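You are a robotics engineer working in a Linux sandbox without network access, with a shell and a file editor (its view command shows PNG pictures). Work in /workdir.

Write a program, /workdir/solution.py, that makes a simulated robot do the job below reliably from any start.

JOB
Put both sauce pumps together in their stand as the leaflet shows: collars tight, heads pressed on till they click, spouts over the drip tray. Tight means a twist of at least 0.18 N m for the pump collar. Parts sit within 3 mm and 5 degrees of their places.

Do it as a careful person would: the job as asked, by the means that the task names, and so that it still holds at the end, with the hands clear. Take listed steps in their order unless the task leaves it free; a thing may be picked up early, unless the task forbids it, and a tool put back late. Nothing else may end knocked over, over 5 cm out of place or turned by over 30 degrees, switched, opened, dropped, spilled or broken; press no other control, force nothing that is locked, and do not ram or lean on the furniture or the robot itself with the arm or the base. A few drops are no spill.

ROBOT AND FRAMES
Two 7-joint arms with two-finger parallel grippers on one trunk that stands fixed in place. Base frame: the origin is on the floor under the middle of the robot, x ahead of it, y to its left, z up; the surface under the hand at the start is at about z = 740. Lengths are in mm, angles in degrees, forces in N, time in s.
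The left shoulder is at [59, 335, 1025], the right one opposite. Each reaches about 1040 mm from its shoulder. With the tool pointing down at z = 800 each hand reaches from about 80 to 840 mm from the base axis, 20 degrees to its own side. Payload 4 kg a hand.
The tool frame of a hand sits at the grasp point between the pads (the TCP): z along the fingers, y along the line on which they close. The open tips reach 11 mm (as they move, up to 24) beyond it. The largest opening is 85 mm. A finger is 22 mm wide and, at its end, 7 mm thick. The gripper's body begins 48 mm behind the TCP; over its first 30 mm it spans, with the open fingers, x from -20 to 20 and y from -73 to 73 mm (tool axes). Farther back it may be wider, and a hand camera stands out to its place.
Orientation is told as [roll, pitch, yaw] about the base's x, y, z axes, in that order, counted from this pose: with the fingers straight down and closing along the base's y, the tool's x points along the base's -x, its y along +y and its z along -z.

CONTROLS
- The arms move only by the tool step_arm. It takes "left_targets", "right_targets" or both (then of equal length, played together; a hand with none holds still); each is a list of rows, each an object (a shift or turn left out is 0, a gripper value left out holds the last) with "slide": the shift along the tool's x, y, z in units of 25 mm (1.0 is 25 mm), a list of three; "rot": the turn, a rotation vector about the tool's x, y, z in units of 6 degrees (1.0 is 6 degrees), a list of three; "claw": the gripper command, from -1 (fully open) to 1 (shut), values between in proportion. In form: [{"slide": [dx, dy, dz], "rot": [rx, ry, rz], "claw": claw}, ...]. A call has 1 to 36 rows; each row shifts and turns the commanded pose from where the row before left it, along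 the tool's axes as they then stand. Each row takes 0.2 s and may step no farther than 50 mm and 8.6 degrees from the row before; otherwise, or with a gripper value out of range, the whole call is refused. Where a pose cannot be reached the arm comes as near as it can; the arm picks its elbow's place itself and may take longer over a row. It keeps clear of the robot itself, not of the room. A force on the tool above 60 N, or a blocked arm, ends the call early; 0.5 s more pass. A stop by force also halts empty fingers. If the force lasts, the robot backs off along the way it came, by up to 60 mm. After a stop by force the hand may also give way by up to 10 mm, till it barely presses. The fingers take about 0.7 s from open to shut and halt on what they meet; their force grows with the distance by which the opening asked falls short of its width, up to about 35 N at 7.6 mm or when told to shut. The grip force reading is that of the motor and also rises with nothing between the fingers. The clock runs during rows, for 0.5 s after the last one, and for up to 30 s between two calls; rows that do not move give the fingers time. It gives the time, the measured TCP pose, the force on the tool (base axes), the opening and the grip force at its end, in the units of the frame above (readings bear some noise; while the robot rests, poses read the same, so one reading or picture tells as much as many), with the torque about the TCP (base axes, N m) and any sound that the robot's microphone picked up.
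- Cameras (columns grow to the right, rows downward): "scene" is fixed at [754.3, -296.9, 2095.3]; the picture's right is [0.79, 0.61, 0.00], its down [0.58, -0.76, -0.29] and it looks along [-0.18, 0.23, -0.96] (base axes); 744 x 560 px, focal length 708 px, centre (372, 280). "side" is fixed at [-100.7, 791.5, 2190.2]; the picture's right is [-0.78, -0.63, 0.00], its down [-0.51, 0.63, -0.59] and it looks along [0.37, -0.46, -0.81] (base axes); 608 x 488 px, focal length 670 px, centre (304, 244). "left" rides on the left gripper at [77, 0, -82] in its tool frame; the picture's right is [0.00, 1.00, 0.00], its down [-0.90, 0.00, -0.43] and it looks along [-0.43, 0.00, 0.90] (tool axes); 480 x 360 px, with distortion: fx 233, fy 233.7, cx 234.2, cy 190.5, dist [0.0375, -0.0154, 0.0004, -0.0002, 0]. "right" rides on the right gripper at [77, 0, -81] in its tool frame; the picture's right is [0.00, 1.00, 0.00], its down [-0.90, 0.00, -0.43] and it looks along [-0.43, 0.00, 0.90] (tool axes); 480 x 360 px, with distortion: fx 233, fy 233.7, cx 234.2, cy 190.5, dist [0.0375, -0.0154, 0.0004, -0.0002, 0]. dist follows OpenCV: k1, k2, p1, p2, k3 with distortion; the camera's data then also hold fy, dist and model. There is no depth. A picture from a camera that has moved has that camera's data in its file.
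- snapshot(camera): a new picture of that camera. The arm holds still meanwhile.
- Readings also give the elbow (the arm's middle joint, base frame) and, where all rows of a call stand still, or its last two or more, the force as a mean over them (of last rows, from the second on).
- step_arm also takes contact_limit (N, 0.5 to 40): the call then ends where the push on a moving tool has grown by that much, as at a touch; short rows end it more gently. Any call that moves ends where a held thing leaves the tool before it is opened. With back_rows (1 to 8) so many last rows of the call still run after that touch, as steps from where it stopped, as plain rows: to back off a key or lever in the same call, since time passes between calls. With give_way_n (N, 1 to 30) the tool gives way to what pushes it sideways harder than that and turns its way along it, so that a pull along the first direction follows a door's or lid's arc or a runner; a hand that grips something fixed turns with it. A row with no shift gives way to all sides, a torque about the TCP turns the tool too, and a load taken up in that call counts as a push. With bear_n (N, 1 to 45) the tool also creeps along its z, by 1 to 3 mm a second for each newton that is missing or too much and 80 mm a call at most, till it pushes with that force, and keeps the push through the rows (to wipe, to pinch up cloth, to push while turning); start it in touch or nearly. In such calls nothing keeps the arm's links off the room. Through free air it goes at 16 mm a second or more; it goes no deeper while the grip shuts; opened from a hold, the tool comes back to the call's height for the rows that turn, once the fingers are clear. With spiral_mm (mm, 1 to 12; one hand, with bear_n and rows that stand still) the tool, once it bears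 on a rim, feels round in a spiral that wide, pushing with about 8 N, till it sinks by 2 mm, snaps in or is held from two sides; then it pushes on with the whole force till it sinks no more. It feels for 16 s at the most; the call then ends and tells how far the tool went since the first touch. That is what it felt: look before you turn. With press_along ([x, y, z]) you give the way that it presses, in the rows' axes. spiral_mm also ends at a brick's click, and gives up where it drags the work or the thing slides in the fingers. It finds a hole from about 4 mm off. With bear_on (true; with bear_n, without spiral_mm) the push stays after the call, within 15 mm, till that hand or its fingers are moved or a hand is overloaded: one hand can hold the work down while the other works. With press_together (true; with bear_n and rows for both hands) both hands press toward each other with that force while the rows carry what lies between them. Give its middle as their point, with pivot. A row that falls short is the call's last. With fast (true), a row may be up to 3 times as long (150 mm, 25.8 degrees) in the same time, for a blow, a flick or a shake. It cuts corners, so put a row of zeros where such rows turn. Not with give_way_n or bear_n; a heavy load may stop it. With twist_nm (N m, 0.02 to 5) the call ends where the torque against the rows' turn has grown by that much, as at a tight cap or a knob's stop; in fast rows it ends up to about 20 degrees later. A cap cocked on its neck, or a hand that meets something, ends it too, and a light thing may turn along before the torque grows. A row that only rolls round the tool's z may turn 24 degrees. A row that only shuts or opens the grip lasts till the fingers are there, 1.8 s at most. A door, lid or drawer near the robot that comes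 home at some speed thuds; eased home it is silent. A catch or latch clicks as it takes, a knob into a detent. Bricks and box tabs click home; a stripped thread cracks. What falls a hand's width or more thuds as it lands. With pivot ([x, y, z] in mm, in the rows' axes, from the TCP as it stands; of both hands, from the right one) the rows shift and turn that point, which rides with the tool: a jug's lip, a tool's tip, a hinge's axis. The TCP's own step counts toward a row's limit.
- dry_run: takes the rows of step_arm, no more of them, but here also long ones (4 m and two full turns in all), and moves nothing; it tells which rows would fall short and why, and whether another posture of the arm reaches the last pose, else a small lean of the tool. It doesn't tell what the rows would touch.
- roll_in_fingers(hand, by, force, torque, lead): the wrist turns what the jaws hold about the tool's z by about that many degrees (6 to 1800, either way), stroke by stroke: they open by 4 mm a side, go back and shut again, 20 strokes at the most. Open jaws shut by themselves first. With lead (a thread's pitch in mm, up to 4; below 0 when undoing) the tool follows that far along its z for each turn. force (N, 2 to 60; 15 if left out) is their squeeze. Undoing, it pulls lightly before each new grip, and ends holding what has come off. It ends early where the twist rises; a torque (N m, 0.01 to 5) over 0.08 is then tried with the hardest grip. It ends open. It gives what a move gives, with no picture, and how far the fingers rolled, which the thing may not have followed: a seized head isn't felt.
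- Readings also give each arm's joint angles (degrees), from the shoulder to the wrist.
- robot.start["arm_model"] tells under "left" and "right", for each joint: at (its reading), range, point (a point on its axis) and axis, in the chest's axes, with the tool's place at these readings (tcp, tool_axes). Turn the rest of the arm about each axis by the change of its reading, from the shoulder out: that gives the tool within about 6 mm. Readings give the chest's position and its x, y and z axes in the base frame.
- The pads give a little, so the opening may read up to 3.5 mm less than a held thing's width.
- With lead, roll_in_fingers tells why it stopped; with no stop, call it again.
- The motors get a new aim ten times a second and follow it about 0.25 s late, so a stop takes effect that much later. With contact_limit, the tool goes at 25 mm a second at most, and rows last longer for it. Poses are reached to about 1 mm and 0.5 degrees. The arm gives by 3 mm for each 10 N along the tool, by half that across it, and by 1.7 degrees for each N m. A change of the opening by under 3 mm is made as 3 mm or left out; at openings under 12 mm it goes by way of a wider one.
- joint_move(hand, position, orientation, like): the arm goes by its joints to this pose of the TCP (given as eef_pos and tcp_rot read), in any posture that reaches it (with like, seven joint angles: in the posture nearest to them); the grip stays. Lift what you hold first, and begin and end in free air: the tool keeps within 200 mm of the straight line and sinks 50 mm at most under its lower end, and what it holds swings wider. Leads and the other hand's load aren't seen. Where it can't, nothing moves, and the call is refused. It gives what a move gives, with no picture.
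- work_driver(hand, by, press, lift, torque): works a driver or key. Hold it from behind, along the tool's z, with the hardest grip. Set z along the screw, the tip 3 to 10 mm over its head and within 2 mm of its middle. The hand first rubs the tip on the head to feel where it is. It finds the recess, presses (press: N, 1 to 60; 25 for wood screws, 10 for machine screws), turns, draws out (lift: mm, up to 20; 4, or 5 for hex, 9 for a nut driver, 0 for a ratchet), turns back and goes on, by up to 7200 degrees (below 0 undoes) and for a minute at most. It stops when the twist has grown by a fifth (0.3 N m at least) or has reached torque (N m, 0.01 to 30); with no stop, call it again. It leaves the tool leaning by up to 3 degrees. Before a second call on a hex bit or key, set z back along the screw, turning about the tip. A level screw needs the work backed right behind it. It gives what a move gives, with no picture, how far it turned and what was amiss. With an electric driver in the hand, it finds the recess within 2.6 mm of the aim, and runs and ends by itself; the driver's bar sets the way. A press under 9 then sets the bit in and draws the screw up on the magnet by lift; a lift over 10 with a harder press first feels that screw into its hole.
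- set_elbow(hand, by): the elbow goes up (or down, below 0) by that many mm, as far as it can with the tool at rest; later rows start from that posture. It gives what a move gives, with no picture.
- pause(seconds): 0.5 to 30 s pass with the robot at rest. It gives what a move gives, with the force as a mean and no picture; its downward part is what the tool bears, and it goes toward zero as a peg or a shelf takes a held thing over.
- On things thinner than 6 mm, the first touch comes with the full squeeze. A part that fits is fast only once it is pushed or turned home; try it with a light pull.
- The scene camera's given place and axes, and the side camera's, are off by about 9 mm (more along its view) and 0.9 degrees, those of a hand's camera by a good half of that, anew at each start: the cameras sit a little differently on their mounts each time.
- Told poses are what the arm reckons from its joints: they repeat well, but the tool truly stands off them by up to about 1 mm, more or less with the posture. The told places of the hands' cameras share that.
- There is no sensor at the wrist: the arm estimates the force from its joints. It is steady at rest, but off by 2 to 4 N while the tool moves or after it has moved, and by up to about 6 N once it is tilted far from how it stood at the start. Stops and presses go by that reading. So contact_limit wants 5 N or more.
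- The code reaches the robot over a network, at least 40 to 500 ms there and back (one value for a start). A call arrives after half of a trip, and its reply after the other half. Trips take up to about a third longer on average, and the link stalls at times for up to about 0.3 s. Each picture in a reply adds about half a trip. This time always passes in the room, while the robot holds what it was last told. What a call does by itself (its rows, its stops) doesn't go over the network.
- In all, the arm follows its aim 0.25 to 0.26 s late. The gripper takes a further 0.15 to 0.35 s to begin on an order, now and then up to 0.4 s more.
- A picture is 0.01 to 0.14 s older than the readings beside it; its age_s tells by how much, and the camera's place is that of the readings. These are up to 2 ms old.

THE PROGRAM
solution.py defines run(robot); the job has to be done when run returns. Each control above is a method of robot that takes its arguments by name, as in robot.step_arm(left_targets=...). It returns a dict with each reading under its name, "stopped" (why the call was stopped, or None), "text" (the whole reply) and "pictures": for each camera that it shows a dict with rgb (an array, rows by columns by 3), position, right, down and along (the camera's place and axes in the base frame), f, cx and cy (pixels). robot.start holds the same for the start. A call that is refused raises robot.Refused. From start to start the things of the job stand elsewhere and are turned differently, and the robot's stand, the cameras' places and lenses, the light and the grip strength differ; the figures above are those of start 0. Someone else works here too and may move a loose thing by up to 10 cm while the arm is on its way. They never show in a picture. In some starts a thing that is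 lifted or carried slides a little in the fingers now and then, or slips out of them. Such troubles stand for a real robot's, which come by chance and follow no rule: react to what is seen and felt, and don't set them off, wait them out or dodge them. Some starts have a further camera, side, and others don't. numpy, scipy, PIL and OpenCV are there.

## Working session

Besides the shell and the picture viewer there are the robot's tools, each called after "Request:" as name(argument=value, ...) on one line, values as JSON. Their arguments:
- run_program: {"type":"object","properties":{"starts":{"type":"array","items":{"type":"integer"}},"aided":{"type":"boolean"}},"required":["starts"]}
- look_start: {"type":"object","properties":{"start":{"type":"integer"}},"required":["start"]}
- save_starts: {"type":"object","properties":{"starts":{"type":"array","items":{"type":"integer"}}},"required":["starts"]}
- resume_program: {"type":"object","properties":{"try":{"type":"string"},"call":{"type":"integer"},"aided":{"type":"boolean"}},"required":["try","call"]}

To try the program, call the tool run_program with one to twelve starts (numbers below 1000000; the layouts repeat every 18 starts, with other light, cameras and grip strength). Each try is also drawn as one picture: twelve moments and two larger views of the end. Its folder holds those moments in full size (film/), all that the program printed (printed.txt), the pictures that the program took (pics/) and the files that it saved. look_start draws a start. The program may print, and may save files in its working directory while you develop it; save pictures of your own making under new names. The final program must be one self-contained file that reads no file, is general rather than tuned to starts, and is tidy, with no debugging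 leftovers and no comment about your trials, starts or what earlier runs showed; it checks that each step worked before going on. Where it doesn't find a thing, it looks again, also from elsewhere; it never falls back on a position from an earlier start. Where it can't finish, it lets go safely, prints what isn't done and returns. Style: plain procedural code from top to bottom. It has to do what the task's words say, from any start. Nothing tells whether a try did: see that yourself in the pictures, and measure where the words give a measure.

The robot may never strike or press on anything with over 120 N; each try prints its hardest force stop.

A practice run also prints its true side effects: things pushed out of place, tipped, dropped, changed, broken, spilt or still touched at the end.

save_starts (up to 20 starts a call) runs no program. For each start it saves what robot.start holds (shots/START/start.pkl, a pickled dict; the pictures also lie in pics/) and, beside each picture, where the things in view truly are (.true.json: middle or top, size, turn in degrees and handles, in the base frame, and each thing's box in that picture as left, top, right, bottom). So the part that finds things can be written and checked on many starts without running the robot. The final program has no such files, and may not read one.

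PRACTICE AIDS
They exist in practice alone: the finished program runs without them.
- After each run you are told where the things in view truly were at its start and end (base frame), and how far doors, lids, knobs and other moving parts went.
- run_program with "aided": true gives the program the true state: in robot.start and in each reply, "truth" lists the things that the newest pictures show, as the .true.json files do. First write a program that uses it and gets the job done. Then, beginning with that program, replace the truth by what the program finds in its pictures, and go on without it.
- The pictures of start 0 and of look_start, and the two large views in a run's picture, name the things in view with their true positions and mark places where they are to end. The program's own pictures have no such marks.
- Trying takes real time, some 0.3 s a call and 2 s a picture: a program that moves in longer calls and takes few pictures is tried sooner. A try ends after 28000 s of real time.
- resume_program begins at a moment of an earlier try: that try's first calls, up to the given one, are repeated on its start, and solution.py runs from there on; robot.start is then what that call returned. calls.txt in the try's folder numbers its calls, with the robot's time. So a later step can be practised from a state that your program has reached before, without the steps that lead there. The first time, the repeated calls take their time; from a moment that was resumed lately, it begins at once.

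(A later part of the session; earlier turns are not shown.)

```bash
cd /workdir && cat src/c_shape.py src/d_see.py
```

```text
# ---------------------------------------------------------------- shapes

def box(width, depth, bottom, top, x=0.0, y=0.0, edges='tbs', hole=None):
    """A solid; edges names those that show in pictures: top, bottom, sides."""
    return dict(T=shift(x, y, (bottom + top) / 2), half=np.array([width, depth, top - bottom]) / 2,
                round=False, edges=edges, hole=hole)


def rod(radius, bottom, top, x=0.0, y=0.0, edges='tbs', hole=None):
    return dict(box(2 * radius, 2 * radius, bottom, top, x, y, edges, hole), round=True)


def pipe(radius, start, end):
    start, end = np.array(start, float), np.array(end, float)
    return dict(rod(radius, 0, norm(end - start), edges='s'), T=frame(X, unit(end - start), (start + end) / 2))


def rectangle(width, depth, z, x=0.0, y=0.0):
    return box(width, depth, z, z, x, y, 't')


def line(a, b, gap):
    count = max(2, int(norm(b - a) / gap))
    return a + np.outer(np.arange(count) + 0.5, b - a) / count, np.tile(unit(b - a), (count, 1))


def creases(solid, gap):
    """Points on the sharp edges of a solid, with the directions of these edges."""
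    a, b, c = solid['half']
    levels = [z for z, name in ((c, 't'), (-c, 'b')) if name in solid['edges']]
    pieces = []
    if solid['round']:
        t = np.linspace(0, 2 * np.pi, max(12, int(2 * np.pi * a / gap)), endpoint=False)
        ring = np.c_[np.cos(t), np.sin(t), 0 * t]
        pieces += [(a * ring + z * Z, np.cross(Z, ring)) for z in levels]
    else:
        corners = np.array([[a, b, 0], [-a, b, 0], [-a, -b, 0], [a, -b, 0]])
        for i, corner in enumerate(corners):
            pieces += [line(corner + z * Z, corners[i - 1] + z * Z, gap) for z in levels]
            if 's' in solid['edges']:
                pieces.append(line(corner - c * Z, corner + c * Z, gap))
    return [(apply(solid['T'], p), t @ solid['T'][:3, :3].T) for p, t in pieces]


def filling(solid, gap, inset):
    """A lattice of points through a solid, kept back from its outer faces by inset."""
    half = np.maximum(solid['half'] - inset, 0)
    steps = [np.linspace(-h, h, 1 + int(np.ceil(2 * h / gap))) for h in half]
    points = np.stack(np.meshgrid(*steps), -1).reshape(-1, 3)
    if solid['round']:
        points[:, :2] *= (abs(points[:, :2]).max(1) / (norm(points[:, :2], axis=1) + 1e-9))[:, None]
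    points = apply(solid['T'], points)
    if solid['hole']:
        hole = solid['hole']
        local = abs(apply(inv(hole['T']), points)) / (hole['half'] + 1e-6)
        across = norm(local[:, :2], axis=1) if hole['round'] else local[:, :2].max(1)
        points = points[(across >= 1) | (local[:, 2] > 1)]
    return points


def spread(points, count=60):
    """So many of the points, each as far as can be from those before it."""
    chosen, distance = [0], np.inf
    while len(chosen) < count:
        distance = np.minimum(distance, norm(points - points[chosen[-1]], axis=1))
        chosen.append(distance.argmax())
    return points[chosen]


def shape(solids, gap=2.0, ball=False):
    holes = [s['hole'] or box(0, 0, 0, 0) for s in solids]
    pieces = [piece for s in solids for q in (s, s['hole']) if q for piece in creases(q, gap)]
    both = solids + holes
    inside = np.vstack([filling(s, max(3, s['half'].max() / 12), 2) for s in solids])
    whole = np.vstack([filling(s, max(5, s['half'].max() / 7), 0) for s in solids])
    return dict(solids=solids, gap=gap, ball=ball, creases=pieces,
                into=inv(np.array([s['T'] for s in both])), half=np.array([s['half'] for s in both]),
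                round=np.array([s['round'] for s in both]),
                inside=spread(inside), bulk=whole, middle=whole.mean(0),
                corners=np.vstack([apply(s['T'], s['half'] * lattice(*[(-1, 1)] * 3)) for s in solids]))


def hidden(model, points, eye):
    """Which points the model hides from the eye; both are given in the model's frame."""
    count = len(model['solids'])
    half = (model['half'] + np.repeat([-0.08, 0.08], count)[:, None]).clip(0)[:, None]
    p = points @ model['into'][:, :3, :3].transpose(0, 2, 1) + model['into'][:, None, :3, 3]
    d = (model['into'][:, :3, :3] @ eye + model['into'][:, :3, 3])[:, None] - p + 1e-9
    near, far = -p / d - half / abs(d), -p / d + half / abs(d)
    a = d[..., 0] ** 2 + d[..., 1] ** 2
    b = (p[..., 0] * d[..., 0] + p[..., 1] * d[..., 1]) / a
    root = np.sqrt((b * b - (p[..., 0] ** 2 + p[..., 1] ** 2 - half[..., 0] ** 2) / a).clip(0))
    circle = model['round'][:, None]
    enter = np.maximum(np.where(circle, -b - root, np.maximum(near[..., 0], near[..., 1])), near[..., 2]).clip(0)
    leave = np.minimum(np.where(circle, -b + root, np.minimum(far[..., 0], far[..., 1])), far[..., 2]).clip(None, 1)
    in_hole = np.minimum(leave[:count], leave[count:]) - np.maximum(enter[:count], enter[count:])
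    return (leave[:count] - enter[:count] - in_hole.clip(0) > 1e-4).any(0)


def clearance(model, points):
    """How far each of the points, given in the model's frame, lies outside it; holes count as filled."""
    count = len(model['solids'])
    p = abs(points @ model['into'][:count, :3, :3].transpose(0, 2, 1) + model['into'][:count, None, :3, 3])
    p[model['round'][:count], :, :2] = norm(p[model['round'][:count], :, :2], axis=2, keepdims=True) * [1, 0]
    p -= model['half'][:count, None]
    return (norm(p.clip(0), axis=2) + p.max(2).clip(None, 0)).min(0)


def outline(model, eye):
    """The model's edges as the eye sees them: points and directions."""
    if model['ball']:
        along = unit(eye)
        facing = frame(unit(np.cross(along, X + 0.01 * Y)), along, (0, 0, 0))
        return creases(dict(rod(7, 0, 0, edges='t'), T=facing), 1.5)[0]
    pieces = list(model['creases'])
    for solid, into in zip(model['solids'], model['into']):
        if solid['round'] and 's' in solid['edges']:
            radius, _, half = solid['half']
            x, y, _ = apply(into, eye)
            for sign in (1, -1):
                t = np.arctan2(y, x) + sign * np.arccos(min(1, radius / np.hypot(x, y)))
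                ends = apply(solid['T'], np.array([[radius * np.cos(t), radius * np.sin(t), z] for z in (-half, half)]))
                pieces.append(line(*ends, model['gap']))
    points, directions = (np.vstack(column) for column in zip(*pieces))
    seen = ~hidden(model, points, eye)
    return points[seen], directions[seen]


def fingertip(width):
    """How far the fingers reach beyond the TCP."""
    return np.sqrt(57.5 ** 2 - (np.clip(width, 0, 86) / 2 - 5.5) ** 2) - 33


def gripper(shut, opened):
    """The space that the hand takes while its fingers go between two openings; the first nine boxes show in its pictures."""
    tip, inner, outer = fingertip(shut), shut / 2, opened / 2
    back = fingertip(opened)
    fingers = [box(across, outer + out - inner + inward, rear, front, y=side * (outer + out + inner - inward) / 2)
               for across, inward, out, rear, front in ((22, 0, 7, back - 7, tip), (22, 0, 13, back - 38, tip - 7),
                                                        (39, np.clip(inner - 7, 0, 8), 15, back - 55, tip - 38),
                                                        (27, 0, 31, back - 68, tip - 44))
               for side in (1, -1)]
    return fingers + [box(39, 2 * min(outer + 48, 73), -95, back - 68), box(76, 88, -150, -85),
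                      box(26, 60, -120, -76, x=-45), box(62, 34, -112, -73, x=69),
                      box(135, 100, -180, -143, x=18), box(104, 104, -370, -150)]


POCKET_X, POCKET_Y, TRAY_Y = 48.0, 37.2, -53.8
JAR = shape([box(54, 74, 0, 78, hole=box(48.7, 69.5, 3, 78))], 3)
SHAPE = {
    'stand': shape([box(181, 163.6, 0, 8.3, edges='t'), rectangle(155.3, 46.5, 12.2, 0, TRAY_Y),
                    box(159.3, 51.4, 8.3, 12.2, 0, TRAY_Y, '', box(151.4, 42.7, 8.3, 12.2, 0, TRAY_Y, 'b'))] +
                   [s for x in (-POCKET_X, POCKET_X) for s in (
                       box(66.1, 86, 8.3, 45, x, POCKET_Y, hole=box(56.2, 76, 8.3, 45, x, POCKET_Y, 'b')),
                       rectangle(59.7, 79.5, 45, x, POCKET_Y), rectangle(65.1, 16.9, 8.4, x, -16.9))], 4),
    'strawberry jar': JAR,
    'chocolate jar': JAR,
    'lid': shape([box(47, 67, 0, 6), box(58, 78, 6, 8.3, edges='tb'), rod(15.6, 8.3, 24, hole=rod(12, 0, 24))]),
    'barrel': shape([rod(10.9, 0, 85), rod(15, 85, 93, hole=rod(8.7, 85, 93, edges='t'))]),
    'ball': shape([rod(6, -5, 5, edges='')], ball=True),
    'plunger': shape([rod(6.4, 0, 13), rod(5.8, 13, 62.8, edges='s'), rod(13.5, 62.8, 66.5),
                      rod(5.6, 66.5, 91), rod(4, 91, 102)]),
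    'collar': shape([rod(21, 0, 26.6, hole=rod(7, 0, 26.6, edges='t'))]),
    'head': shape([rod(11.7, 0, 22), rod(17, 22, 26.3), pipe(3.8, (0, -11.7, 17), (0, -83.6, 14.3)),
                   pipe(3.8, (0, -83.6, 14.3), (0, -85.5, 4.2))]),
    'tray': shape([box(149.3, 39.8, 0, 17)], 3),
    'top of jar': shape([rectangle(48.7, 69.5, 78)]),
    'top of collar': shape([rod(7, 26.6, 26.6, edges='t')], 1.5),
    'top of tray': shape([rectangle(130, 27, 17), rectangle(130, 33, 17)]),
}
for hand in HANDS:
    out = 65 * SIDE[hand]
    SHAPE[hand + ' mat'] = shape([box(328, 207, 0, 10, edges='t'), rod(9, 10, 14, 15, -out, 't', rod(6, 10, 14, 15, -out, 't')),
                                  rod(16, 10, 38, 15, out, 'ts', rod(12, 10, 38, 15, out, 't')),
                                  rod(12.5, 10, 38, 15, 0, 'ts', rod(8, 10, 38, 15, 0, 't'))], 3)

# ---------------------------------------------------------------- pictures

mount = {}      # each hand camera's pose in its tool frame


def make_view(picture, hand, tool_pose, width):
    K = np.array([[picture['f'], 0, picture['cx']], [0, picture.get('fy', picture['f']), picture['cy']], [0, 0, 1]])
    rgb = np.asarray(picture['rgb'], np.uint8)
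    maps = cv2.initUndistortRectifyMap(K, np.array(picture.get('dist', np.zeros(5)), float), None, K,
                                       rgb.shape[1::-1], cv2.CV_32FC1)
    rgb = cv2.remap(rgb, *maps, cv2.INTER_CUBIC, borderMode=cv2.BORDER_REPLICATE)
    smooth = cv2.GaussianBlur(rgb.astype(np.float32), (0, 0), 0.6)
    mixed = smooth @ np.array([[0.33, 0.8, 0.4], [0.34, -0.8, 0.4], [0.33, 0, -0.8]], np.float32)
    gx, gy = cv2.Scharr(mixed, -1, 1, 0, scale=1 / 32), cv2.Scharr(mixed, -1, 0, 1, scale=1 / 32)
    tensor = np.dstack([(gx * gx).sum(2), (gx * gy).sum(2), (gy * gy).sum(2)])
    tensor /= (cv2.GaussianBlur(smooth.mean(2), (0, 0), 8)[..., None] + 30) ** 2
    told = shift(*picture['position'])
    told[:3, :3] = Rotation.from_matrix(np.array([picture[k] for k in ('right', 'down', 'along')]).T).as_matrix()
    mount.setdefault(hand, inv(tool_pose) @ told)
    lines = np.dstack([tensor[..., 0] - tensor[..., 2], 2 * tensor[..., 1]])
    lines = cv2.GaussianBlur(lines / (norm(lines, axis=2, keepdims=True) + 0.03 ** 2), (0, 0), 1.0)
    return dict(hand=hand, K=K, own=np.eye(4), tool=tool_pose, rgb=rgb, tensor=tensor, lines=lines,
                fingers=shape(gripper(width, width + 1)[:9], 1000))


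def camera(view):
    return view['tool'] @ mount[view['hand']] @ view['own']


def project(view, points):
    """Pixels of points given in the camera's frame."""
    K = view['K']
    return points[..., :2] / np.maximum(points[..., 2:], 1) * [K[0, 0], K[1, 1]] + K[:2, 2]


def sample(image, pixels, how=cv2.INTER_LINEAR):
    return cv2.remap(image, pixels.astype(np.float32), None, how)


def body(kind, pose):
    return dict(kind=kind, T=pose, edges=0)


def middle(thing):
    return apply(thing['T'], SHAPE[thing['kind']]['middle'])


def bulk(thing):
    return apply(thing['T'], SHAPE[thing['kind']]['bulk'])


def visible_edges(view, thing, others=()):
    """The thing's edge points that the view shows: in its own frame, as pixels, and their normals there."""
    cam = camera(view)
    relative = inv(cam) @ thing['T']
    points, directions = outline(SHAPE[thing['kind']], inv(relative)[:3, 3])
    pixels = project(view, apply(relative, points))
    keep = (pixels > 4).all(1) & (pixels < np.array(view['rgb'].shape[1::-1]) - 5).all(1)
    if 'unknown' in view:
        keep[keep] = view['unknown'][tuple(np.rint(pixels[keep]).astype(int).T[::-1])] > 0
    covers = [(view['fingers'], view['tool'])] + [(SHAPE[o['kind']], o['T']) for o in others if o is not thing]
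    for model, pose in covers:
        if keep.any():
            keep[keep] = ~hidden(model, apply(inv(pose) @ thing['T'], points[keep]), apply(inv(pose), cam[:3, 3]))
    keep = np.flatnonzero(keep)
    keep = keep[np.sort(np.unique(np.rint(pixels[keep] / 1.4) @ [1, 1000], return_index=True)[1])]
    points, pixels = points[keep], pixels[keep]
    along = unit(project(view, apply(relative, points + 0.1 * directions[keep])) - pixels)
    return points, pixels, along[:, ::-1] * [1, -1]


def match_edges(view, pixels, normals, blur):
    """For each pixel, how far along its normal the picture has an edge, and how surely."""
    steps = np.arange(-int(3 * blur + 2), int(3 * blur + 2) + 0.1, 0.5)
    J = sample(view['tensor'], pixels[:, None] + steps[:, None] * normals[:, None], cv2.INTER_CUBIC)
    nx, ny = normals[:, :1], normals[:, 1:]
    across = J[..., 0] * nx ** 2 + 2 * J[..., 1] * nx * ny + J[..., 2] * ny ** 2
    strength = (across - 4 * (J[..., 0] + J[..., 2] - across)).clip(0)[:, 1:-1]
    g = np.sqrt(across.clip(1e-9))
    a, b, c = g[:, :-2], g[:, 1:-1], g[:, 2:]
    peak = (b > a) & (b >= c)
    place = steps[1:-1] + np.where(peak, 0.25 * (a - c) / np.minimum(a - 2 * b + c, -1e-9), 0)
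    weight = peak * strength / (strength + 0.02 ** 2) * np.exp(-0.5 * (place / blur) ** 2)
    total = weight.sum(1)
    return (weight * place).sum(1) / (total + 1e-9), total


def edge_equations(view, thing, others, blur):
    """Pixel errors of a thing's edges, their weights, and how they change as the thing or the camera moves."""
    points, pixels, normals = visible_edges(view, thing, others)
    if len(points) < 5:
        return np.zeros(0), np.zeros(0), np.zeros((0, 6)), np.zeros((0, 6))
    errors, sureness = match_edges(view, pixels, normals, blur)
    relative = inv(camera(view)) @ thing['T']
    seen = apply(relative, points)
    g = normals * view['K'].diagonal()[:2] / seen[:, 2:]
    g = np.c_[g, -(g * seen[:, :2]).sum(1) / seen[:, 2]]
    h = g @ relative[:3, :3]
    return (errors, sureness, np.c_[h, np.radians(np.cross(points, h))], -np.c_[g, np.radians(np.cross(seen, g))])


def fit(thing, views, blurs, slack, others=(), home=None, about=None):
    """Moves a thing onto its edges in the views and returns the share of its outline that they bear out.

    slack tells how far (mm and degrees, in the frame about) it is expected to lie from the pose home.
    """
    home = thing['T'] if home is None else home
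    M = inv(shift(*middle(thing)) if about is None else about) @ thing['T']
    carry = np.block([[M[:3, :3], np.radians(np.cross(M[:3, 3], M[:3, :3], axisb=0).T)], [np.zeros((3, 3)), M[:3, :3]]])
    prior = carry.T @ np.diag(1 / np.array(slack, float) ** 2) @ carry
    support = 0.0
    for blur in blurs:
        errors, sureness, J, _ = (np.concatenate(c) for c in zip(*(edge_equations(v, thing, others, blur) for v in views)))
        if len(errors) < 8:
            return 0.0
        weights = sureness / (sureness + 0.15) / (0.6 + 0.3 * blur) ** 2
        pull = J.T @ (weights * errors) + prior @ motion(inv(thing['T']) @ home)
        thing['T'] = thing['T'] @ nudge(np.linalg.solve(J.T @ (J * weights[:, None]) + prior, pull))
        support, thing['edges'] = np.minimum(sureness, 1).mean(), len(errors)
    return support


def shifted_pixels(view, points, shifts):
    """Pixels (shift, point) of points in the base frame under each of the shifts."""
    into = view['K'] @ inv(camera(view))[:3]
    a, b = (points @ into[:, :3].T + into[:, 3]).astype(np.float32), (shifts @ into[:, :3].T).astype(np.float32)
    depth = np.maximum(a[:, 2] + b[:, 2:], 1)
    return cv2.merge([(a[:, i] + b[:, i:i + 1]) / depth for i in (0, 1)])


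def edge_scores(thing, views, shifts, others=(), most=70):
    """How well the thing's edges lie along those of the views, under each of the shifts."""
    total, count = np.zeros(len(shifts)), 20
    for view in views:
        points, _, normals = visible_edges(view, thing, others)
        if len(points) > 5:
            every = 1 + len(points) // most
            points, (nx, ny) = points[::every], normals[::every].T
            lines = sample(view['lines'], shifted_pixels(view, apply(thing['T'], points), shifts))
            total += lines.reshape(len(shifts), -1) @ np.c_[nx * nx - ny * ny, 2 * nx * ny].ravel().astype(np.float32)
            count += len(points)
    return total / count


def calibrate(views, stand):
    """Fits the stand together with the cameras' mounts, the arms' biases and each view's own small error."""
    homes = [stand['T']] + [mount[hand] for hand in HANDS] + [np.eye(4)] * (2 + len(views))
    poses = homes[:5] + [view['own'] for view in views]
    told = [view['tool'] for view in views]
    slacks = [(20, 20, 0.5, 0.2, 0.2, 5)] + [(4, 4, 8, 0.4, 0.4, 0.4)] * 2 + [(1, 1, 0.5, 0.01, 0.01, 0.01)] * 2
    prior = 1 / np.ravel(slacks + [(0.4, 0.4, 0.4, 0.06, 0.06, 0.06)] * len(views)) ** 2
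    for blur in (1, 1, 1, 0.7, 0.7, 0.7):
        A = np.diag(prior)
        b = prior * np.concatenate([motion(inv(pose) @ home) for pose, home in zip(poses, homes)])
        for i, view in enumerate(views, 5):
            errors, sureness, by_stand, by_camera = edge_equations(view, stand, (), blur)
            weights = sureness / (sureness + 0.15) / (1 + 0.5 * blur) ** 2
            J = np.c_[by_stand, by_camera, -by_stand[:, :3] @ stand['T'][:3, :3].T, 0 * by_stand[:, 3:], by_camera]
            side = HANDS.index(view['hand'])
            at = (6 * np.array([[0], [1 + side], [3 + side], [i]]) + np.arange(6)).ravel()
            A[np.ix_(at, at)] += J.T @ (J * weights[:, None])
            b[at] += J.T @ (weights * errors)
        poses = [pose @ nudge(d) for pose, d in zip(poses, np.linalg.solve(A, b).reshape(-1, 6))]
        stand['T'] = poses[0]
        mount.update(zip(HANDS, poses[1:3]))
        bias.update(zip(HANDS, poses[3:5]))
        for view, T, own in zip(views, told, poses[5:]):
            view.update(tool=bias[view['hand']] @ T, own=own)


def spot(stand, view):
    """Where a view that may be well off its told place shows the stand: the support and the pose."""
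    shifts = lattice(np.arange(-24, 25, 2), np.arange(-24, 25, 2), np.arange(-10, 11, 5))
    tries = []
    for yaw in (-2, 0, 2):
        seen = body('stand', stand['T'] @ turn(Z, yaw))
        seen['T'] = shift(*shifts[edge_scores(seen, [view], shifts, most=200).argmax()]) @ seen['T']
        tries.append((fit(seen, [view], (2, 1.5, 1.5, 1, 1, 1, 0.7, 0.7), (5, 5, 5, 0.6, 0.6, 2)), seen['T']))
    return max(tries, key=lambda t: t[0])
```

```bash
cd /workdir && cat src/e_find.py
```

```text
# ---------------------------------------------------------------- colours

# Each material's red against green, blue against green and brightness, as logarithms and
# relative to the wood of the table; then the spreads of the three.
PAINTS = {
    'wood': [(0, 0, 0, 0.04, 0.07, 0.4)],
    'mat': [(-0.32, 0.38, 0, 0.022, 0.022, 0.45)],
    'grey': [(-0.235, 0.335, -0.3, 0.022, 0.025, 0.9), (-0.235, 0.33, -1.7, 0.06, 0.06, 0.5)],
    'cream': [(-0.21, 0.28, 0.25, 0.025, 0.03, 0.45)],
    'red': [(1.3, 0.35, -1.9, 0.45, 0.25, 0.7), (0.3, 0.33, -0.7, 0.3, 0.07, 0.5)],
    'brown': [(0.33, -0.08, -1.5, 0.14, 0.12, 0.6), (-0.03, 0.2, -0.8, 0.1, 0.07, 0.4)],
    'blue': [(-0.75, 0.85, -0.5, 0.22, 0.2, 0.5)],
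}
wood = {}       # the table's colour in each camera
backdrop = []   # views of the table with the parts left out


def balance_white(view):
    light = np.log(view['rgb'][:230:2, ::2].reshape(-1, 3) + 4.0)
    red, green, blue = light.T
    light = light[(red - green > 0.1) & (green - blue > 0.25) & (green > 3.6)]
    wood[view['hand']] = np.median(light - light[:, 1:2], 0) + np.median(light[:, 1])


def leave_out(view, solids):
    """Marks the pixels of these solids, given by their corners in the base frame, as showing nothing."""
    free = np.ones_like(paints(view)['any'])
    for corners in apply(inv(camera(view)), solids).reshape(-1, 8, 3):
        if corners[:, 2].max() > 20:
            cv2.fillConvexPoly(free, cv2.convexHull(np.int32(project(view, corners) / 2)), 0)
    return dict(view, paints={name: free * share for name, share in paints(view).items()})


def paints(view):
    """For each material, how likely each pixel shows it (at half size); 'any' is 0 where the hand is in the way."""
    if 'paints' not in view:
        light = np.log(cv2.pyrDown(view['rgb'].astype(np.float32)) + 4) - wood[view['hand']]
        tint = light @ np.array([[1, 0, 0], [-1, -1, 1], [0, 1, 0]])
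        likely = {name: sum((1 + (((tint - row[:3]) / row[3:]) ** 2).sum(2) / 4) ** -4 / np.prod(row[3:]) for row in rows)
                  for name, rows in PAINTS.items()}
        share = {name: (p / sum(likely.values())).astype(np.float32) for name, p in likely.items()}
        share.update(any=np.ones_like(share['red']), ground=share['wood'] + share['mat'],
                     pale=share['grey'] + share['cream'] + 0.4 * share['brown'])
        share['any'][:3] = 0
        view['paints'] = {name: share[name] * share['any'] for name in ('any', 'ground', 'mat', 'red', 'brown', 'blue', 'pale')}
        view.update(leave_out(view, apply(view['tool'], view['fingers']['corners'])))
    return view['paints']


def paint_share(views, paint, points, shifts):
    """For each shift and point, the share of the views that show this material there."""
    found, seen = np.zeros((len(shifts), len(points)), np.float32), 0.2
    for view in views:
        pixels = shifted_pixels(view, points, shifts) / 2
        found = found + sample(paints(view)[paint], pixels)
        seen = seen + sample(paints(view)['any'], pixels)
    return found / seen


# ---------------------------------------------------------------- finding things

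# Each kind's material, the turn about its z that changes nothing, and the ways it can lie (turns about x and y).
KINDS = {
    'stand': ('pale', 360, [(0, 0)]),
    'left mat': ('mat', 360, [(0, 0)]),
    'right mat': ('mat', 360, [(0, 0)]),
    'strawberry jar': ('red', 180, [(0, 0), (90, 0), (0, 90), (180, 0)]),
    'chocolate jar': ('brown', 180, [(0, 0), (90, 0), (0, 90), (180, 0)]),
    'tray': ('pale', 180, [(0, 0), (90, 0), (180, 0)]),
    'lid': ('pale', 180, [(0, 0), (180, 0)]),
    'head': ('pale', 360, [(0, 0), (180, 0), (0, 76), (0, -76)]),
    'barrel': ('pale', 0, [(0, 0), (87, 0), (180, 0)]),
    'collar': ('pale', 0, [(0, 0), (90, 0), (180, 0)]),
    'plunger': ('pale', 0, [(0, 0), (84, 0)]),
    'ball': ('blue', 0, [(0, 0)]),
}
FLAT = ('stand', 'left mat', 'right mat')
things = []     # all that has been found, the stand first; a part that is in its place has 'placed'
BLURS = (1.5, 1.5, 1, 1, 0.7, 0.7)
FLUSH = (2, 2, 0.05, 0.02, 0.02, 2)     # the slack of a thing whose height is known and that stands straight
CELL, CORNER, FAR_CORNER = 5.0, np.array([180, -570, TABLE + 5]), (870, 540)    # the grid over the table
FARTHEST = 805  # how far ahead the hand cameras see the table well


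def resting(kind, rest):
    """The pose of a thing that lies in this way with its middle over the origin."""
    thing = body(kind, turn(X, rest[0]) @ turn(Y, rest[1]))
    return shift(*-middle(thing)[:2], -bulk(thing)[:, 2].min()) @ thing['T']


def surroundings(thing):
    """Points within a thing, and points just beside it as seen from above."""
    inside = apply(thing['T'], SHAPE[thing['kind']]['inside'])
    points = np.vstack([bulk(thing)[::3] + 11 * turn(Z, a)[:3, 0] for a in range(0, 360, 45)])
    points = points[cKDTree(bulk(thing)[:, :2]).query(points[:, :2])[0] > 8]
    return inside, spread(points)


def guesses(kind, rest, volume, count):
    """The poses at which the form of a kind best fills a volume of its material."""
    found = []
    margin = 44
    padded = np.pad(volume, ((0, 0), (margin, margin), (margin, margin)))
    layers, rows, columns = volume.shape
    pose = resting(kind, rest)
    inside, beside = surroundings(body(kind, pose))
    period = KINDS[kind][1] if rest[0] % 180 == rest[1] == 0 else 360
    radius = min(norm(inside[:, :2], axis=1).max(), 110)
    yaws = np.linspace(0, period, 1 + int(np.radians(period) * radius / 7), endpoint=False)
    for yaw in range(-10, 11, 2) if 'mat' in kind else yaws:
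        score = np.zeros((rows, columns), np.float32)
        for points, weight in ((inside, 1 / 60), (beside, -0.6 / 60)):
            cells = np.rint(apply(turn(Z, yaw), points) / CELL).astype(int) + [margin, margin, 0]
            score += weight * sum(padded[min(k, layers - 1), i:i + rows, j:j + columns] for i, j, k in cells)
        for i, j in np.argwhere((score >= cv2.dilate(score, np.ones((5, 5)))) & (score > max(0.15, 0.4 * score.max()))):
            found.append((score[i, j], shift(*CORNER + CELL * np.array([i, j, 0])) @ turn(Z, yaw) @ pose))
    kept, forms = [], []
    for _, pose in sorted(found, key=lambda f: -f[0])[:30 * count]:
        form = apply(pose, SHAPE[kind]['inside'])
        if len(kept) < count and all(norm(form - other, axis=1).mean() > 13 for other in forms):
            kept.append(body(kind, pose))
            forms.append(form)
    return kept


def showing(views, thing, most=4):
    """The views that show the thing best."""
    points = apply(thing['T'], SHAPE[thing['kind']]['inside'])
    shares = [sample(paints(v)['any'], shifted_pixels(v, points, np.zeros((1, 3))) / 2).mean() for v in views]
    worth = [share / norm(camera(v)[:3, 3] - points.mean(0)) for share, v in zip(shares, views)]
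    return [views[i] for i in np.argsort(worth)[::-1][:most] if shares[i] > 0.3]


def colour_match(thing, views):
    inside, beside = (paint_share(views, KINDS[thing['kind']][0], p, np.zeros((1, 3))).mean() for p in surroundings(thing))
    return inside - 0.5 * beside


def loose(some):
    return [t for t in some if not t.get('placed') and t['kind'] not in FLAT]


def overlap(thing, others):
    """Whether the thing would lie within one of the others or within the table."""
    points = apply(thing['T'], SHAPE[thing['kind']]['inside'])
    return points[:, 2].min() < TABLE - 4 or any(
        (clearance(SHAPE[o['kind']], apply(inv(o['T']), points)) < 0).mean() > (0.12 if loose([o]) else 0.35) for o in others)


def turned(thing, rotation):
    """The thing turned about its middle by a rotation vector of the base frame."""
    return body(thing['kind'], shift(*middle(thing)) @ turn(rotation, 1) @ shift(*-middle(thing)) @ thing['T'])


def on_table(T):
    return frame(unit(T[:3, 0] * [1, 1, 0]), Z, (T[0, 3], T[1, 3], TABLE))


def ground(points, margin=0):
    """The height of the table, or of a mat or the stand's base on it that is taken as wider by margin, under each of the points."""
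    heights = np.full(len(points), TABLE)
    for thing in things:
        if thing['kind'] in FLAT:
            half = SHAPE[thing['kind']]['half'][0]
            heights[(abs(apply(inv(thing['T']), points)[:, :2]) < half[:2] + margin).all(1)] = TABLE + 2 * half[2]
    return heights


def fit_loose(thing, views, slack, others):
    """Fits a loose thing. Where it can, it rests on the table or a mat, and level unless it lies across a mat's edge."""
    kind, support = thing['kind'], fit(thing, views, BLURS, slack, others)
    up = thing['T'][2, :3]
    level = turned(thing, np.degrees(np.cross(thing['T'][:3, :3] @ np.rint(up), Z)))
    heights, under = bulk(level)[:, 2] - bulk(level)[:, 2].min(), ground(bulk(level))
    base = under.min() if kind == 'head' else ground(middle(level)[None])
    flat = (abs(up).max() if KINDS[kind][1] == 180 else abs(up[2])) > 0.99 and (base + heights + 1 > under).all()
    rested = level if flat and kind != 'ball' else body(kind, thing['T'])
    feet, doubt = (middle(rested)[None] - 7 * Z, 7) if kind == 'ball' else (bulk(rested), 3)
    height = min((min(feet[:, 2] - ground(feet, margin)) for margin in (0, -doubt, doubt)), key=abs)
    ray = middle(rested) - camera(views[0])[:3, 3]
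    if abs(height) < 9:
        rested['T'] = shift(*-height * ray / ray[2]) @ rested['T']
        resting_support = fit(rested, views, BLURS[1:], FLUSH if flat else (2, 2, 0.1, 1, 1, 2), others)
        if resting_support > support - 0.15:
            thing.update(rested)
            return resting_support
    return support - 0.1


def neighbours(thing, reach):
    return [t for t in things if t is not thing and norm(middle(t) - middle(thing)) < reach]


def settle(tries, views, reach=9):
    """Of rough poses of a thing, the one that the views bear out best after a fit."""
    shifts = lattice(np.linspace(-reach, reach, 11), np.linspace(-reach, reach, 11), (-5, 0, 5))
    ranked = []
    for thing in tries:
        scores = edge_scores(thing, showing(views, thing), shifts)
        ranked.append((scores.max(), body(thing['kind'], shift(*shifts[scores.argmax()]) @ thing['T'])))
    best = dict(score=0, edges=0)
    for _, thing in sorted(ranked, key=lambda r: -r[0])[:4]:
        seen_in, near = showing(views, thing), neighbours(thing, 150)
        if not seen_in:
            continue
        if thing['kind'] in FLAT:
            support = fit(thing, seen_in, BLURS, (4, 4, 0.3, 0.05, 0.05, 4), near, on_table(thing['T']))
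        else:
            support = fit_loose(thing, seen_in, (4, 4, 4, 4, 4, 4), near)
        before = paint_share(backdrop, KINDS[thing['kind']][0], surroundings(thing)[0], np.zeros((1, 3))).mean()
        before *= np.clip(edge_scores(thing, showing(backdrop, thing), np.zeros((1, 3)), near)[0] / 0.25, 0, 1)
        enough = min(thing['edges'] / (40 if thing['kind'] == 'ball' else 120), 1)
        thing['score'] = 0 if overlap(thing, near) else enough * (support + 0.3 * colour_match(thing, seen_in) - 0.5 * before)
        best = max(best, thing, key=lambda t: t['score'])
    return best


def wobbles(thing, size):
    """The thing turned both ways and, unless it always lies flat, tilted to six sides."""
    if thing['kind'] in FLAT:
        return [turned(thing, a * Z) for a in np.linspace(-size, size, 10) / 3]
    return [turned(thing, size * axis) for axis in [turn(Z, a)[:3, 0] for a in range(0, 360, 60)] + [Z / 2, -Z / 2]]


def polish(best, views):
    for _ in range(3):
        better = settle(wobbles(best, 7), views, 6) if best['score'] else best
        if better['score'] < best['score'] + 0.03:
            break
        best = better
    return best


def disc(size):
    return cv2.getStructuringElement(cv2.MORPH_ELLIPSE, (size, size))


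def paint_volume(views, paint, layers=22):
    """The share of a material in a grid over the table: layers, then x, then y."""
    rows, columns = (np.arange(a, b, CELL) for a, b in zip(CORNER, FAR_CORNER))
    shifts = lattice(CORNER[2] + CELL * np.arange(layers), rows, [0])[:, [1, 2, 0]]
    return paint_share(views, paint, lattice([0], columns, [0]), shifts).reshape(layers, len(rows), -1)


def footprints(shape_of_map):
    """A map of the table with 1 where a known part stands, or the stand as long as there is no backdrop."""
    covered = np.zeros(shape_of_map, np.uint8)
    for other in things:
        if other['kind'] not in FLAT[0 if backdrop else 1:]:
            cv2.fillConvexPoly(covered, cv2.convexHull(np.int32(np.rint((bulk(other) - CORNER)[:, 1::-1] / CELL))), 1)
    return covered


def table_edges(views):
    """The grid cells of the table's near, right and left edges."""
    bare = paint_volume(views, 'ground', 1)[0] > 0.6
    near = np.argmax(bare.mean(1) > 0.4)
    across = np.flatnonzero(np.convolve(bare[near:near + 80].mean(0) > 0.4, np.ones(7), 'same') > 3.5)
    return near, across[0], across[-1]


def clutter_map(views):
    """Where something big that is no part of the job stands on the table."""
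    bare = np.max([paint_volume([v], 'ground', 1)[0] for v in views], 0) > 0.5
    covered = np.uint8(~bare & (cv2.dilate(footprints(bare.shape), disc(5)) == 0))
    return covered & cv2.dilate(cv2.morphologyEx(covered, cv2.MORPH_OPEN, disc(19)), disc(11))


def worth(thing, belief=1):
    """How much speaks for a find; belief (up to 1) tells how likely it is to lie otherwise than upright."""
    return thing['score'] and max(thing['score'] - 0.45, 0.001) * thing['edges'] ** 0.5 * (1 if thing['T'][2, 2] > 0.7 else belief)


def search(kind, volume, views, belief):
    """The best find of a kind in a volume of its material."""
    volume = volume * (1 - footprints(volume.shape[1:]))
    if 'mat' in kind:
        volume *= SIDE[kind.split()[0]] * np.arange(CORNER[1], FAR_CORNER[1], CELL) > 0
    upright, *fallen = KINDS[kind][2]
    tries = guesses(kind, upright, volume, 6 if kind in FLAT else 40)
    best = settle(tries, views)
    if best['score'] < 0.8 and kind != 'ball':
        tilted = [t for thing in tries[:8] for t in wobbles(thing, 22 if kind == 'collar' else 13)]
        best = max(best, settle(tilted, views), key=lambda t: worth(t, belief))
    best = polish(best, views)
    for rest in fallen:
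        if best['score'] - 0.45 < 0.6 * belief:
            best = max(best, polish(settle(guesses(kind, rest, volume, 10), views), views), key=lambda t: worth(t, belief))
    return best


def edge_density(view):
    density = cv2.GaussianBlur(cv2.pyrDown(norm(view['lines'], axis=2)), (0, 0), 2)
    return dict(view, paints=dict(paints(view), edges=density * paints(view)['any']))


def unexplained(view):
    """The view without the edges of the known things."""
    unknown = np.ones(view['rgb'].shape[:2], np.uint8)
    for thing in things:
        for pixel in visible_edges(view, thing, neighbours(thing, 200))[1]:
            cv2.circle(unknown, np.rint(pixel).astype(int), 2, 0, -1)
    return dict(view, lines=view['lines'] * unknown[..., None], unknown=unknown)


def suspects(views, count):
    """The places with the most edges that are new and belong to no known thing."""
    now, before = (paint_volume([edge_density(v) for v in some], 'edges') for some in (map(unexplained, views), backdrop))
    new = cv2.GaussianBlur((now - before).clip(0).max(0), (0, 0), 3) * room['open']
    peaks = np.argwhere((new >= cv2.dilate(new, disc(21))) & (new > 0))
    return [CORNER + CELL * np.r_[peak, 0] for peak in sorted(peaks, key=lambda peak: -new[tuple(peak)])[:count]]


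def attitudes(kind):
    """Poses over the origin in which a part may lie or lean."""
    period, rests = KINDS[kind][1:]
    leans = [np.add(rest, lean) for rest in rests for lean in ((0, 0), (20, 0), (-20, 0), (0, 20), (0, -20))]
    for rest in leans if period else lattice(range(0, 181 * (kind != 'ball') + 1, 15), [0]):
        straight = rest[0] % 180 == rest[1] == 0
        for yaw in range(0, (period or 1) if straight else 360, 12):
            yield turn(Z, yaw) @ resting(kind, rest)


def evidence(thing):
    return thing['score'] and (thing['score'] - 0.35) * thing['edges']


def comb(kind, place, views, tries):
    """The best find of a kind round a place, by its edges alone; tries are poses that are already thought of."""
    views = [unexplained(v) for v in views]
    blurred = [dict(v, lines=cv2.GaussianBlur(v['lines'], (0, 0), 2), unknown=1 + v['unknown'])
               for v in showing(views, body(kind, shift(*place)), 3)]
    on_stand = clearance(SHAPE['stand'], apply(inv(things[0]['T']), place[None]))[0] < 30
    shifts = lattice(range(-44, 45, 4), range(-44, 45, 4), (1, 9) + (45, 90) * int(on_stand))
    ranked = []
    for pose in attitudes(kind):
        thing = body(kind, shift(*place[:2], TABLE) @ pose)
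        scores = edge_scores(thing, blurred, shifts, most=50)
        ranked.append((scores.max(), body(kind, shift(*shifts[scores.argmax()]) @ thing['T'])))
    more = [thing for _, thing in sorted(ranked, key=lambda r: -r[0])[:60] if not overlap(thing, neighbours(thing, 150))]
    best = polish(max((settle(some, views, 6) for some in (tries, more[:8], more[8:16], more[16:24])), key=evidence), views)
    flipped = [turned(best, 180 * axis) for axis in best['T'][:3, :2].T] if best['score'] else []
    return max(best, polish(settle(flipped, views), views), key=evidence)
```

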